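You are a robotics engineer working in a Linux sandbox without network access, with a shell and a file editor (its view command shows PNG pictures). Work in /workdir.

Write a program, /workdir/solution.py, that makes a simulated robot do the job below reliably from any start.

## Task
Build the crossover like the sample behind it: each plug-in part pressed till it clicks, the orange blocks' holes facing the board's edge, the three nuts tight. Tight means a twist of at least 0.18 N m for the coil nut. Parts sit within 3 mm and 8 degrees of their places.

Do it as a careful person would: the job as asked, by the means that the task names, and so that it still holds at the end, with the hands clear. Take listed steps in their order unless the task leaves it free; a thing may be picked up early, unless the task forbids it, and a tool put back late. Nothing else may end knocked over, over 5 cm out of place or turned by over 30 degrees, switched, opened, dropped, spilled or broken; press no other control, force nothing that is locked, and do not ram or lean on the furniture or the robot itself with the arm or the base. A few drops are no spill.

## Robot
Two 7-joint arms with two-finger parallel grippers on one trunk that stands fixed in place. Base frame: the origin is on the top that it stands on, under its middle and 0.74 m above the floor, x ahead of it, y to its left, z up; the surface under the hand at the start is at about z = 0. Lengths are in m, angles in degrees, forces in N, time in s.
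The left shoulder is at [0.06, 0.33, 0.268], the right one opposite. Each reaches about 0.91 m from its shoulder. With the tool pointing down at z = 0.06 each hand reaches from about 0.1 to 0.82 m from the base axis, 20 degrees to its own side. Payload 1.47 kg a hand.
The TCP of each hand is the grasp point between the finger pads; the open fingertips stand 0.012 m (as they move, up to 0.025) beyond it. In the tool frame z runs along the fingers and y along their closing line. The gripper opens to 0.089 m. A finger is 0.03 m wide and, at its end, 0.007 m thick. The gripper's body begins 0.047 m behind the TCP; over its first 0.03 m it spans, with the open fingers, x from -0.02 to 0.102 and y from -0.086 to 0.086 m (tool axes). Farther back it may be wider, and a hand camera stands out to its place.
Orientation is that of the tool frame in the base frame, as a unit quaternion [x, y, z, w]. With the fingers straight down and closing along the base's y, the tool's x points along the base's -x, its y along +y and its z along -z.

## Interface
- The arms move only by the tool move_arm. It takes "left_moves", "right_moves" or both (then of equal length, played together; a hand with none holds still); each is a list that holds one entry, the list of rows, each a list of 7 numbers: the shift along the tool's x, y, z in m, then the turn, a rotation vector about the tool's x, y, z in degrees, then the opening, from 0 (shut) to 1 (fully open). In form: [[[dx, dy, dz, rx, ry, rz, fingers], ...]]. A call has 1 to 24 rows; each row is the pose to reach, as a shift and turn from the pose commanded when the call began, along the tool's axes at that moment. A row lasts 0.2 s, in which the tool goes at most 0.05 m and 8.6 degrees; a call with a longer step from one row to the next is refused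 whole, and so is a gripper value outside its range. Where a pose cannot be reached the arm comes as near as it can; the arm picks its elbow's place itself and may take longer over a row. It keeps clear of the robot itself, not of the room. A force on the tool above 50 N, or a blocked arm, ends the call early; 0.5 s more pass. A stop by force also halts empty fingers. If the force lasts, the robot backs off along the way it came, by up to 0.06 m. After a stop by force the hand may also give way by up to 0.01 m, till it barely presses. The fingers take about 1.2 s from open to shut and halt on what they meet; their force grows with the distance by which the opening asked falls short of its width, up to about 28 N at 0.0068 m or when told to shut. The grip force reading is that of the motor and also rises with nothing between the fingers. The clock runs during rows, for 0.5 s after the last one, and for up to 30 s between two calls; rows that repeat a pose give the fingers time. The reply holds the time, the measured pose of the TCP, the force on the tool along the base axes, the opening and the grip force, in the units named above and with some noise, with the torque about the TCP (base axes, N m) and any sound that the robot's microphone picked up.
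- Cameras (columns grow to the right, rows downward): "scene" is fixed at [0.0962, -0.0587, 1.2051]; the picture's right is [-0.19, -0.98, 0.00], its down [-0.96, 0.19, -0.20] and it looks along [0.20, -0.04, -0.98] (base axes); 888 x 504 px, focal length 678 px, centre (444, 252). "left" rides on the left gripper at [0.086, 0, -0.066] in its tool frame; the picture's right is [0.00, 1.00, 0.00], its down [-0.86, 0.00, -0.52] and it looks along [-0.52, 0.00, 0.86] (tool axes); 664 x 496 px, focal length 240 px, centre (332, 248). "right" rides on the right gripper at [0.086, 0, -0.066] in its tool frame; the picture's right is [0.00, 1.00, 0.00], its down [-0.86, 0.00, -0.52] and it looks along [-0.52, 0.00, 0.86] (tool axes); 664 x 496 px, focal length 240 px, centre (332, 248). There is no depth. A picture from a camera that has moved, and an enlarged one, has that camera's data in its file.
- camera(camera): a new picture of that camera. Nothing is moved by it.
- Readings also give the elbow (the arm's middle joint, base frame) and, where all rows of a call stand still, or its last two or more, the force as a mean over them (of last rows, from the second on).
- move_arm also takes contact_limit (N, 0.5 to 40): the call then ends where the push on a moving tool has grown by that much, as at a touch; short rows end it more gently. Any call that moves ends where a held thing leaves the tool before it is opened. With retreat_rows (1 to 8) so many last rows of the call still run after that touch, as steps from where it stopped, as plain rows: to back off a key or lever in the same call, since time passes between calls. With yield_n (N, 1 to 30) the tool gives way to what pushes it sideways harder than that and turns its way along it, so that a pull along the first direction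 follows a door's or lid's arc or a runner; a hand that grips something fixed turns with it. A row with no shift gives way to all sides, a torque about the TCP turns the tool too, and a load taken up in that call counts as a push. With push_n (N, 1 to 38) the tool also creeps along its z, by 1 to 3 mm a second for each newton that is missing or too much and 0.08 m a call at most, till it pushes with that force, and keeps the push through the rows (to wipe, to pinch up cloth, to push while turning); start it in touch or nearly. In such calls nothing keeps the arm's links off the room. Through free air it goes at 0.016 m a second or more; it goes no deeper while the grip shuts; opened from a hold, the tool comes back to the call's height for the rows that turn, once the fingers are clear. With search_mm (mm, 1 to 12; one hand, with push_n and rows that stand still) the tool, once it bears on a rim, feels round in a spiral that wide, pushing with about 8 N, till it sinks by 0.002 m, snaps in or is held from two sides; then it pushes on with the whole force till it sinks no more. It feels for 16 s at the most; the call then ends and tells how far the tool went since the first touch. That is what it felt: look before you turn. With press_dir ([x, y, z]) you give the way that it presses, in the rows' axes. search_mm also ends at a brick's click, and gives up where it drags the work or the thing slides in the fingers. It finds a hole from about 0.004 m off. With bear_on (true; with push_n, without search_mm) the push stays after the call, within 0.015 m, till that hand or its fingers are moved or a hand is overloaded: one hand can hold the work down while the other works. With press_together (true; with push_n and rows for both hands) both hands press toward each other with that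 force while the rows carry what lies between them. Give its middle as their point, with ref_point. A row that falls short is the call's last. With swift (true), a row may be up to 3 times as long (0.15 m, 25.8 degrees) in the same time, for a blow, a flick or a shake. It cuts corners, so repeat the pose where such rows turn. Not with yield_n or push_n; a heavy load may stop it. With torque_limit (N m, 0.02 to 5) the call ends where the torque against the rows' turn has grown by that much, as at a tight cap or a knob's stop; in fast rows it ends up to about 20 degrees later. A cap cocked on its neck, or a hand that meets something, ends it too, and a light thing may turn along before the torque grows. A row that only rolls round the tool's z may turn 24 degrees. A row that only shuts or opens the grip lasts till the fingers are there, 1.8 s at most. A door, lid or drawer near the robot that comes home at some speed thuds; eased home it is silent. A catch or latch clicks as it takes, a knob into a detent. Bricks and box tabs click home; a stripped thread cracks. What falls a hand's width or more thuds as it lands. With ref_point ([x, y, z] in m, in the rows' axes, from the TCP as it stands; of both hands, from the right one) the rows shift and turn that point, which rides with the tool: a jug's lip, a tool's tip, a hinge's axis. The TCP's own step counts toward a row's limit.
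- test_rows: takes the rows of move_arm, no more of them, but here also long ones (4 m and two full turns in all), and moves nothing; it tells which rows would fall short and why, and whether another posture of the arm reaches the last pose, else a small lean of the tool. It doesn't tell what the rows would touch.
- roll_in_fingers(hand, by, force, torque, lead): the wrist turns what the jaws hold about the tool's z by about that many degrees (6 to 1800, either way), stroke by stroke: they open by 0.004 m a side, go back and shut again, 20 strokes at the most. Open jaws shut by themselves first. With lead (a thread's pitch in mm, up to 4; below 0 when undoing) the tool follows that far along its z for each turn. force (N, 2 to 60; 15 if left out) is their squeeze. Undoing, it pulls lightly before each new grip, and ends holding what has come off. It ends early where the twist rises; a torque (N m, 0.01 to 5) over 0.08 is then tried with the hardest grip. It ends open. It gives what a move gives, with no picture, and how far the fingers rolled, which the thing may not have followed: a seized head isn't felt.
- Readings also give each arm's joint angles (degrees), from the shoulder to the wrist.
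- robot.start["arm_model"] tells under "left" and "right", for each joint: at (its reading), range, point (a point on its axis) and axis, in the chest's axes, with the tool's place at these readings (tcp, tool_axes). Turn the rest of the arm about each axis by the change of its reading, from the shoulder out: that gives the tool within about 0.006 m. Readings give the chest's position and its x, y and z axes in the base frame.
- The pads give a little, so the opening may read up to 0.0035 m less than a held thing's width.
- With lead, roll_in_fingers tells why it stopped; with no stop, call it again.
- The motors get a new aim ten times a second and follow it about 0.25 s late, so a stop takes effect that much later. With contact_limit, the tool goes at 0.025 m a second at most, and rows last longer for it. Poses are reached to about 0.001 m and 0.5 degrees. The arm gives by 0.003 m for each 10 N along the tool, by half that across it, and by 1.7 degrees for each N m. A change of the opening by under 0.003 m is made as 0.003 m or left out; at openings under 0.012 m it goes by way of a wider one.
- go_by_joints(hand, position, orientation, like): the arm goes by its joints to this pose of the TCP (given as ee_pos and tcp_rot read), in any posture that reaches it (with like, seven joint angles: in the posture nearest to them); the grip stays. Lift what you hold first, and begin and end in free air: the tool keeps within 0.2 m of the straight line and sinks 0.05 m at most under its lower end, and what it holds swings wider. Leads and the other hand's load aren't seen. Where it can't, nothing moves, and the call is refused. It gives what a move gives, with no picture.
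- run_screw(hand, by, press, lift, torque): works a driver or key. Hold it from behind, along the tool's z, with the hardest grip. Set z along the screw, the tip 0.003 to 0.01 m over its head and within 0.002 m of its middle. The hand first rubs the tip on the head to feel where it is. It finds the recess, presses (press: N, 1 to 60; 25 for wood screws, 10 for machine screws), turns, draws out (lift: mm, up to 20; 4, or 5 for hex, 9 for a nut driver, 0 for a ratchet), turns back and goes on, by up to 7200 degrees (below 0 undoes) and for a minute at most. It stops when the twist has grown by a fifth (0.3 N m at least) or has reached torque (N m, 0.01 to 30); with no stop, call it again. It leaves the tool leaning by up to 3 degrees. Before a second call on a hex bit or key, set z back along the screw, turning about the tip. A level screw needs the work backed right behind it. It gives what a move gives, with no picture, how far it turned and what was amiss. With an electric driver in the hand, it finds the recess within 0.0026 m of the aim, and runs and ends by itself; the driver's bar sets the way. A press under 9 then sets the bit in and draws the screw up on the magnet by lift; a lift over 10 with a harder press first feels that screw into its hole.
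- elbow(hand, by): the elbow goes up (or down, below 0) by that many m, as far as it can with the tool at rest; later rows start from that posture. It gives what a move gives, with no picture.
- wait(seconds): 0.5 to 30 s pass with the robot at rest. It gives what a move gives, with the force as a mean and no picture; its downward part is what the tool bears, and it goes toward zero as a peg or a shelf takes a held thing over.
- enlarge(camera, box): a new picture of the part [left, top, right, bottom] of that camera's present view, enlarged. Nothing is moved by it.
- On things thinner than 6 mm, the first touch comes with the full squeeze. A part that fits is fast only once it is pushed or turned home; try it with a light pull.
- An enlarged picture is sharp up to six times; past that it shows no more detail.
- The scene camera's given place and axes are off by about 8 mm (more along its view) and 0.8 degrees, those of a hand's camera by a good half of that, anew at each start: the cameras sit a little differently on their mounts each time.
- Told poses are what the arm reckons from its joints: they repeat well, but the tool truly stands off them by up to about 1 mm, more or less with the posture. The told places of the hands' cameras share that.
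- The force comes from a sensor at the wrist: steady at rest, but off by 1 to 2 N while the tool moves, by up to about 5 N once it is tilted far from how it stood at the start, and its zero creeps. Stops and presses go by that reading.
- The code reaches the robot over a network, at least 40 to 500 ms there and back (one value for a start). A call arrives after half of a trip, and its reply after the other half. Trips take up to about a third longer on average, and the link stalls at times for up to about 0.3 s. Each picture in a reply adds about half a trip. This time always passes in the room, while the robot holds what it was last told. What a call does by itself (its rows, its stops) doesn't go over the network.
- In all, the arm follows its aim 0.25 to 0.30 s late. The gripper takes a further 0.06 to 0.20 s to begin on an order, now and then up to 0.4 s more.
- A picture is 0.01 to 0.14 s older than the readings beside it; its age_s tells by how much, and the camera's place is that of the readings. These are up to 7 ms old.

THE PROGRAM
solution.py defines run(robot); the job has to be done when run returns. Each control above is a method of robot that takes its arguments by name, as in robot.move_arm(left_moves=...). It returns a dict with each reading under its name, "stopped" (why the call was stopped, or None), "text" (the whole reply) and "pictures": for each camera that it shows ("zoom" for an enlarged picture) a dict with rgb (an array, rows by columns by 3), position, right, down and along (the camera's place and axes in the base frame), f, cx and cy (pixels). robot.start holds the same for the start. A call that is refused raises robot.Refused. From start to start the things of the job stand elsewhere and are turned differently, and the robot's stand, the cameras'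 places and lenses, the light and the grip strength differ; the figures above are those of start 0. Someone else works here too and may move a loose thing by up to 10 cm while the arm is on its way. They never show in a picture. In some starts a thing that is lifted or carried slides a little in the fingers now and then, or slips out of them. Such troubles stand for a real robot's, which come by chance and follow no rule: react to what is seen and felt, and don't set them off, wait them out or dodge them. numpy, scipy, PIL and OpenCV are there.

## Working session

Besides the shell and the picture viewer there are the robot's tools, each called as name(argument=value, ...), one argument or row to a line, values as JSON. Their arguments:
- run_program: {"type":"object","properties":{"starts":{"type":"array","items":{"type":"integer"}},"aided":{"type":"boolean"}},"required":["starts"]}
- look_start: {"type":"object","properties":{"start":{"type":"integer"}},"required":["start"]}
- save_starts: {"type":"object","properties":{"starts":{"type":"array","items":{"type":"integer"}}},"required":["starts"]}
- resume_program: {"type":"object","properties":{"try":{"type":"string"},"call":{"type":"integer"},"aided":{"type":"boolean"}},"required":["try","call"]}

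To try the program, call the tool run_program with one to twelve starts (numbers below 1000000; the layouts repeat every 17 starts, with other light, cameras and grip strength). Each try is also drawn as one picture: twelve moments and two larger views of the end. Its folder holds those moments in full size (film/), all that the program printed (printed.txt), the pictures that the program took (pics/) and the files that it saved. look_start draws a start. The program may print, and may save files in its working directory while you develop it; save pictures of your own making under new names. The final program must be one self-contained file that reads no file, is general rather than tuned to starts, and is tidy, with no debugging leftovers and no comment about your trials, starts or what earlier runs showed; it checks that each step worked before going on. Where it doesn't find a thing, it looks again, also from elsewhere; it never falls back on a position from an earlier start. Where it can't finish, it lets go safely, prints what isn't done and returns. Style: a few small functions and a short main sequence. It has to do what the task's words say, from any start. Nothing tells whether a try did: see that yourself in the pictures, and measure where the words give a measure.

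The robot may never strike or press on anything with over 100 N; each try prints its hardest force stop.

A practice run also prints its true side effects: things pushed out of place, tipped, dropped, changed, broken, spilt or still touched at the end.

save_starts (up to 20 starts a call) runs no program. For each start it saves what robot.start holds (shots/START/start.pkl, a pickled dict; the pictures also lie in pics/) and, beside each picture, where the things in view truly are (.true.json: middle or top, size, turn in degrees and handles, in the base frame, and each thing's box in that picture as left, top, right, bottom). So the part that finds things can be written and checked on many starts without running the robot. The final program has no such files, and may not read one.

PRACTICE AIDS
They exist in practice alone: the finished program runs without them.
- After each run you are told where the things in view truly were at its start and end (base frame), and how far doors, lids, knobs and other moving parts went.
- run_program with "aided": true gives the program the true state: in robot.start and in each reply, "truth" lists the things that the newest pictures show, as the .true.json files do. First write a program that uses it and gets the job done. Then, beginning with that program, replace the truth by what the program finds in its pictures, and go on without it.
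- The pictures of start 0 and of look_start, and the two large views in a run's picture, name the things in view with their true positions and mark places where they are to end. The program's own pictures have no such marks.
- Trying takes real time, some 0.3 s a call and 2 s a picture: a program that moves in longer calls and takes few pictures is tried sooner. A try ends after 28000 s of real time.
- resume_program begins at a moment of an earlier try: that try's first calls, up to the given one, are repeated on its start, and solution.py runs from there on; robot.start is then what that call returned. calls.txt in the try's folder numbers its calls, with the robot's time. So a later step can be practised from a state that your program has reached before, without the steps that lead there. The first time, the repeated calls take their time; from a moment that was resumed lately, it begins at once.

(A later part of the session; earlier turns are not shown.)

View /workdir/view/a.png

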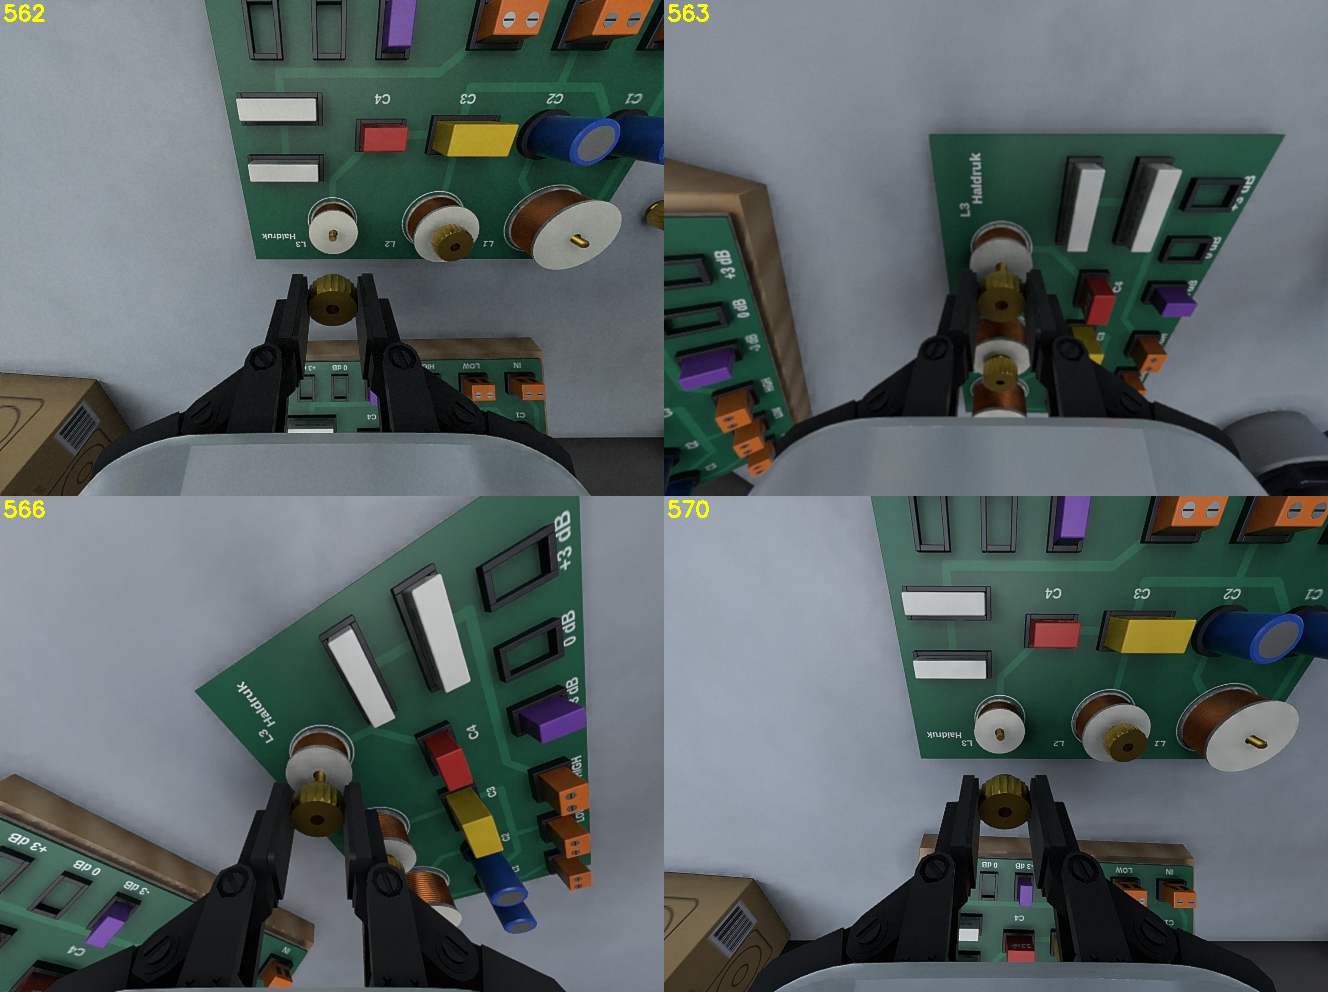

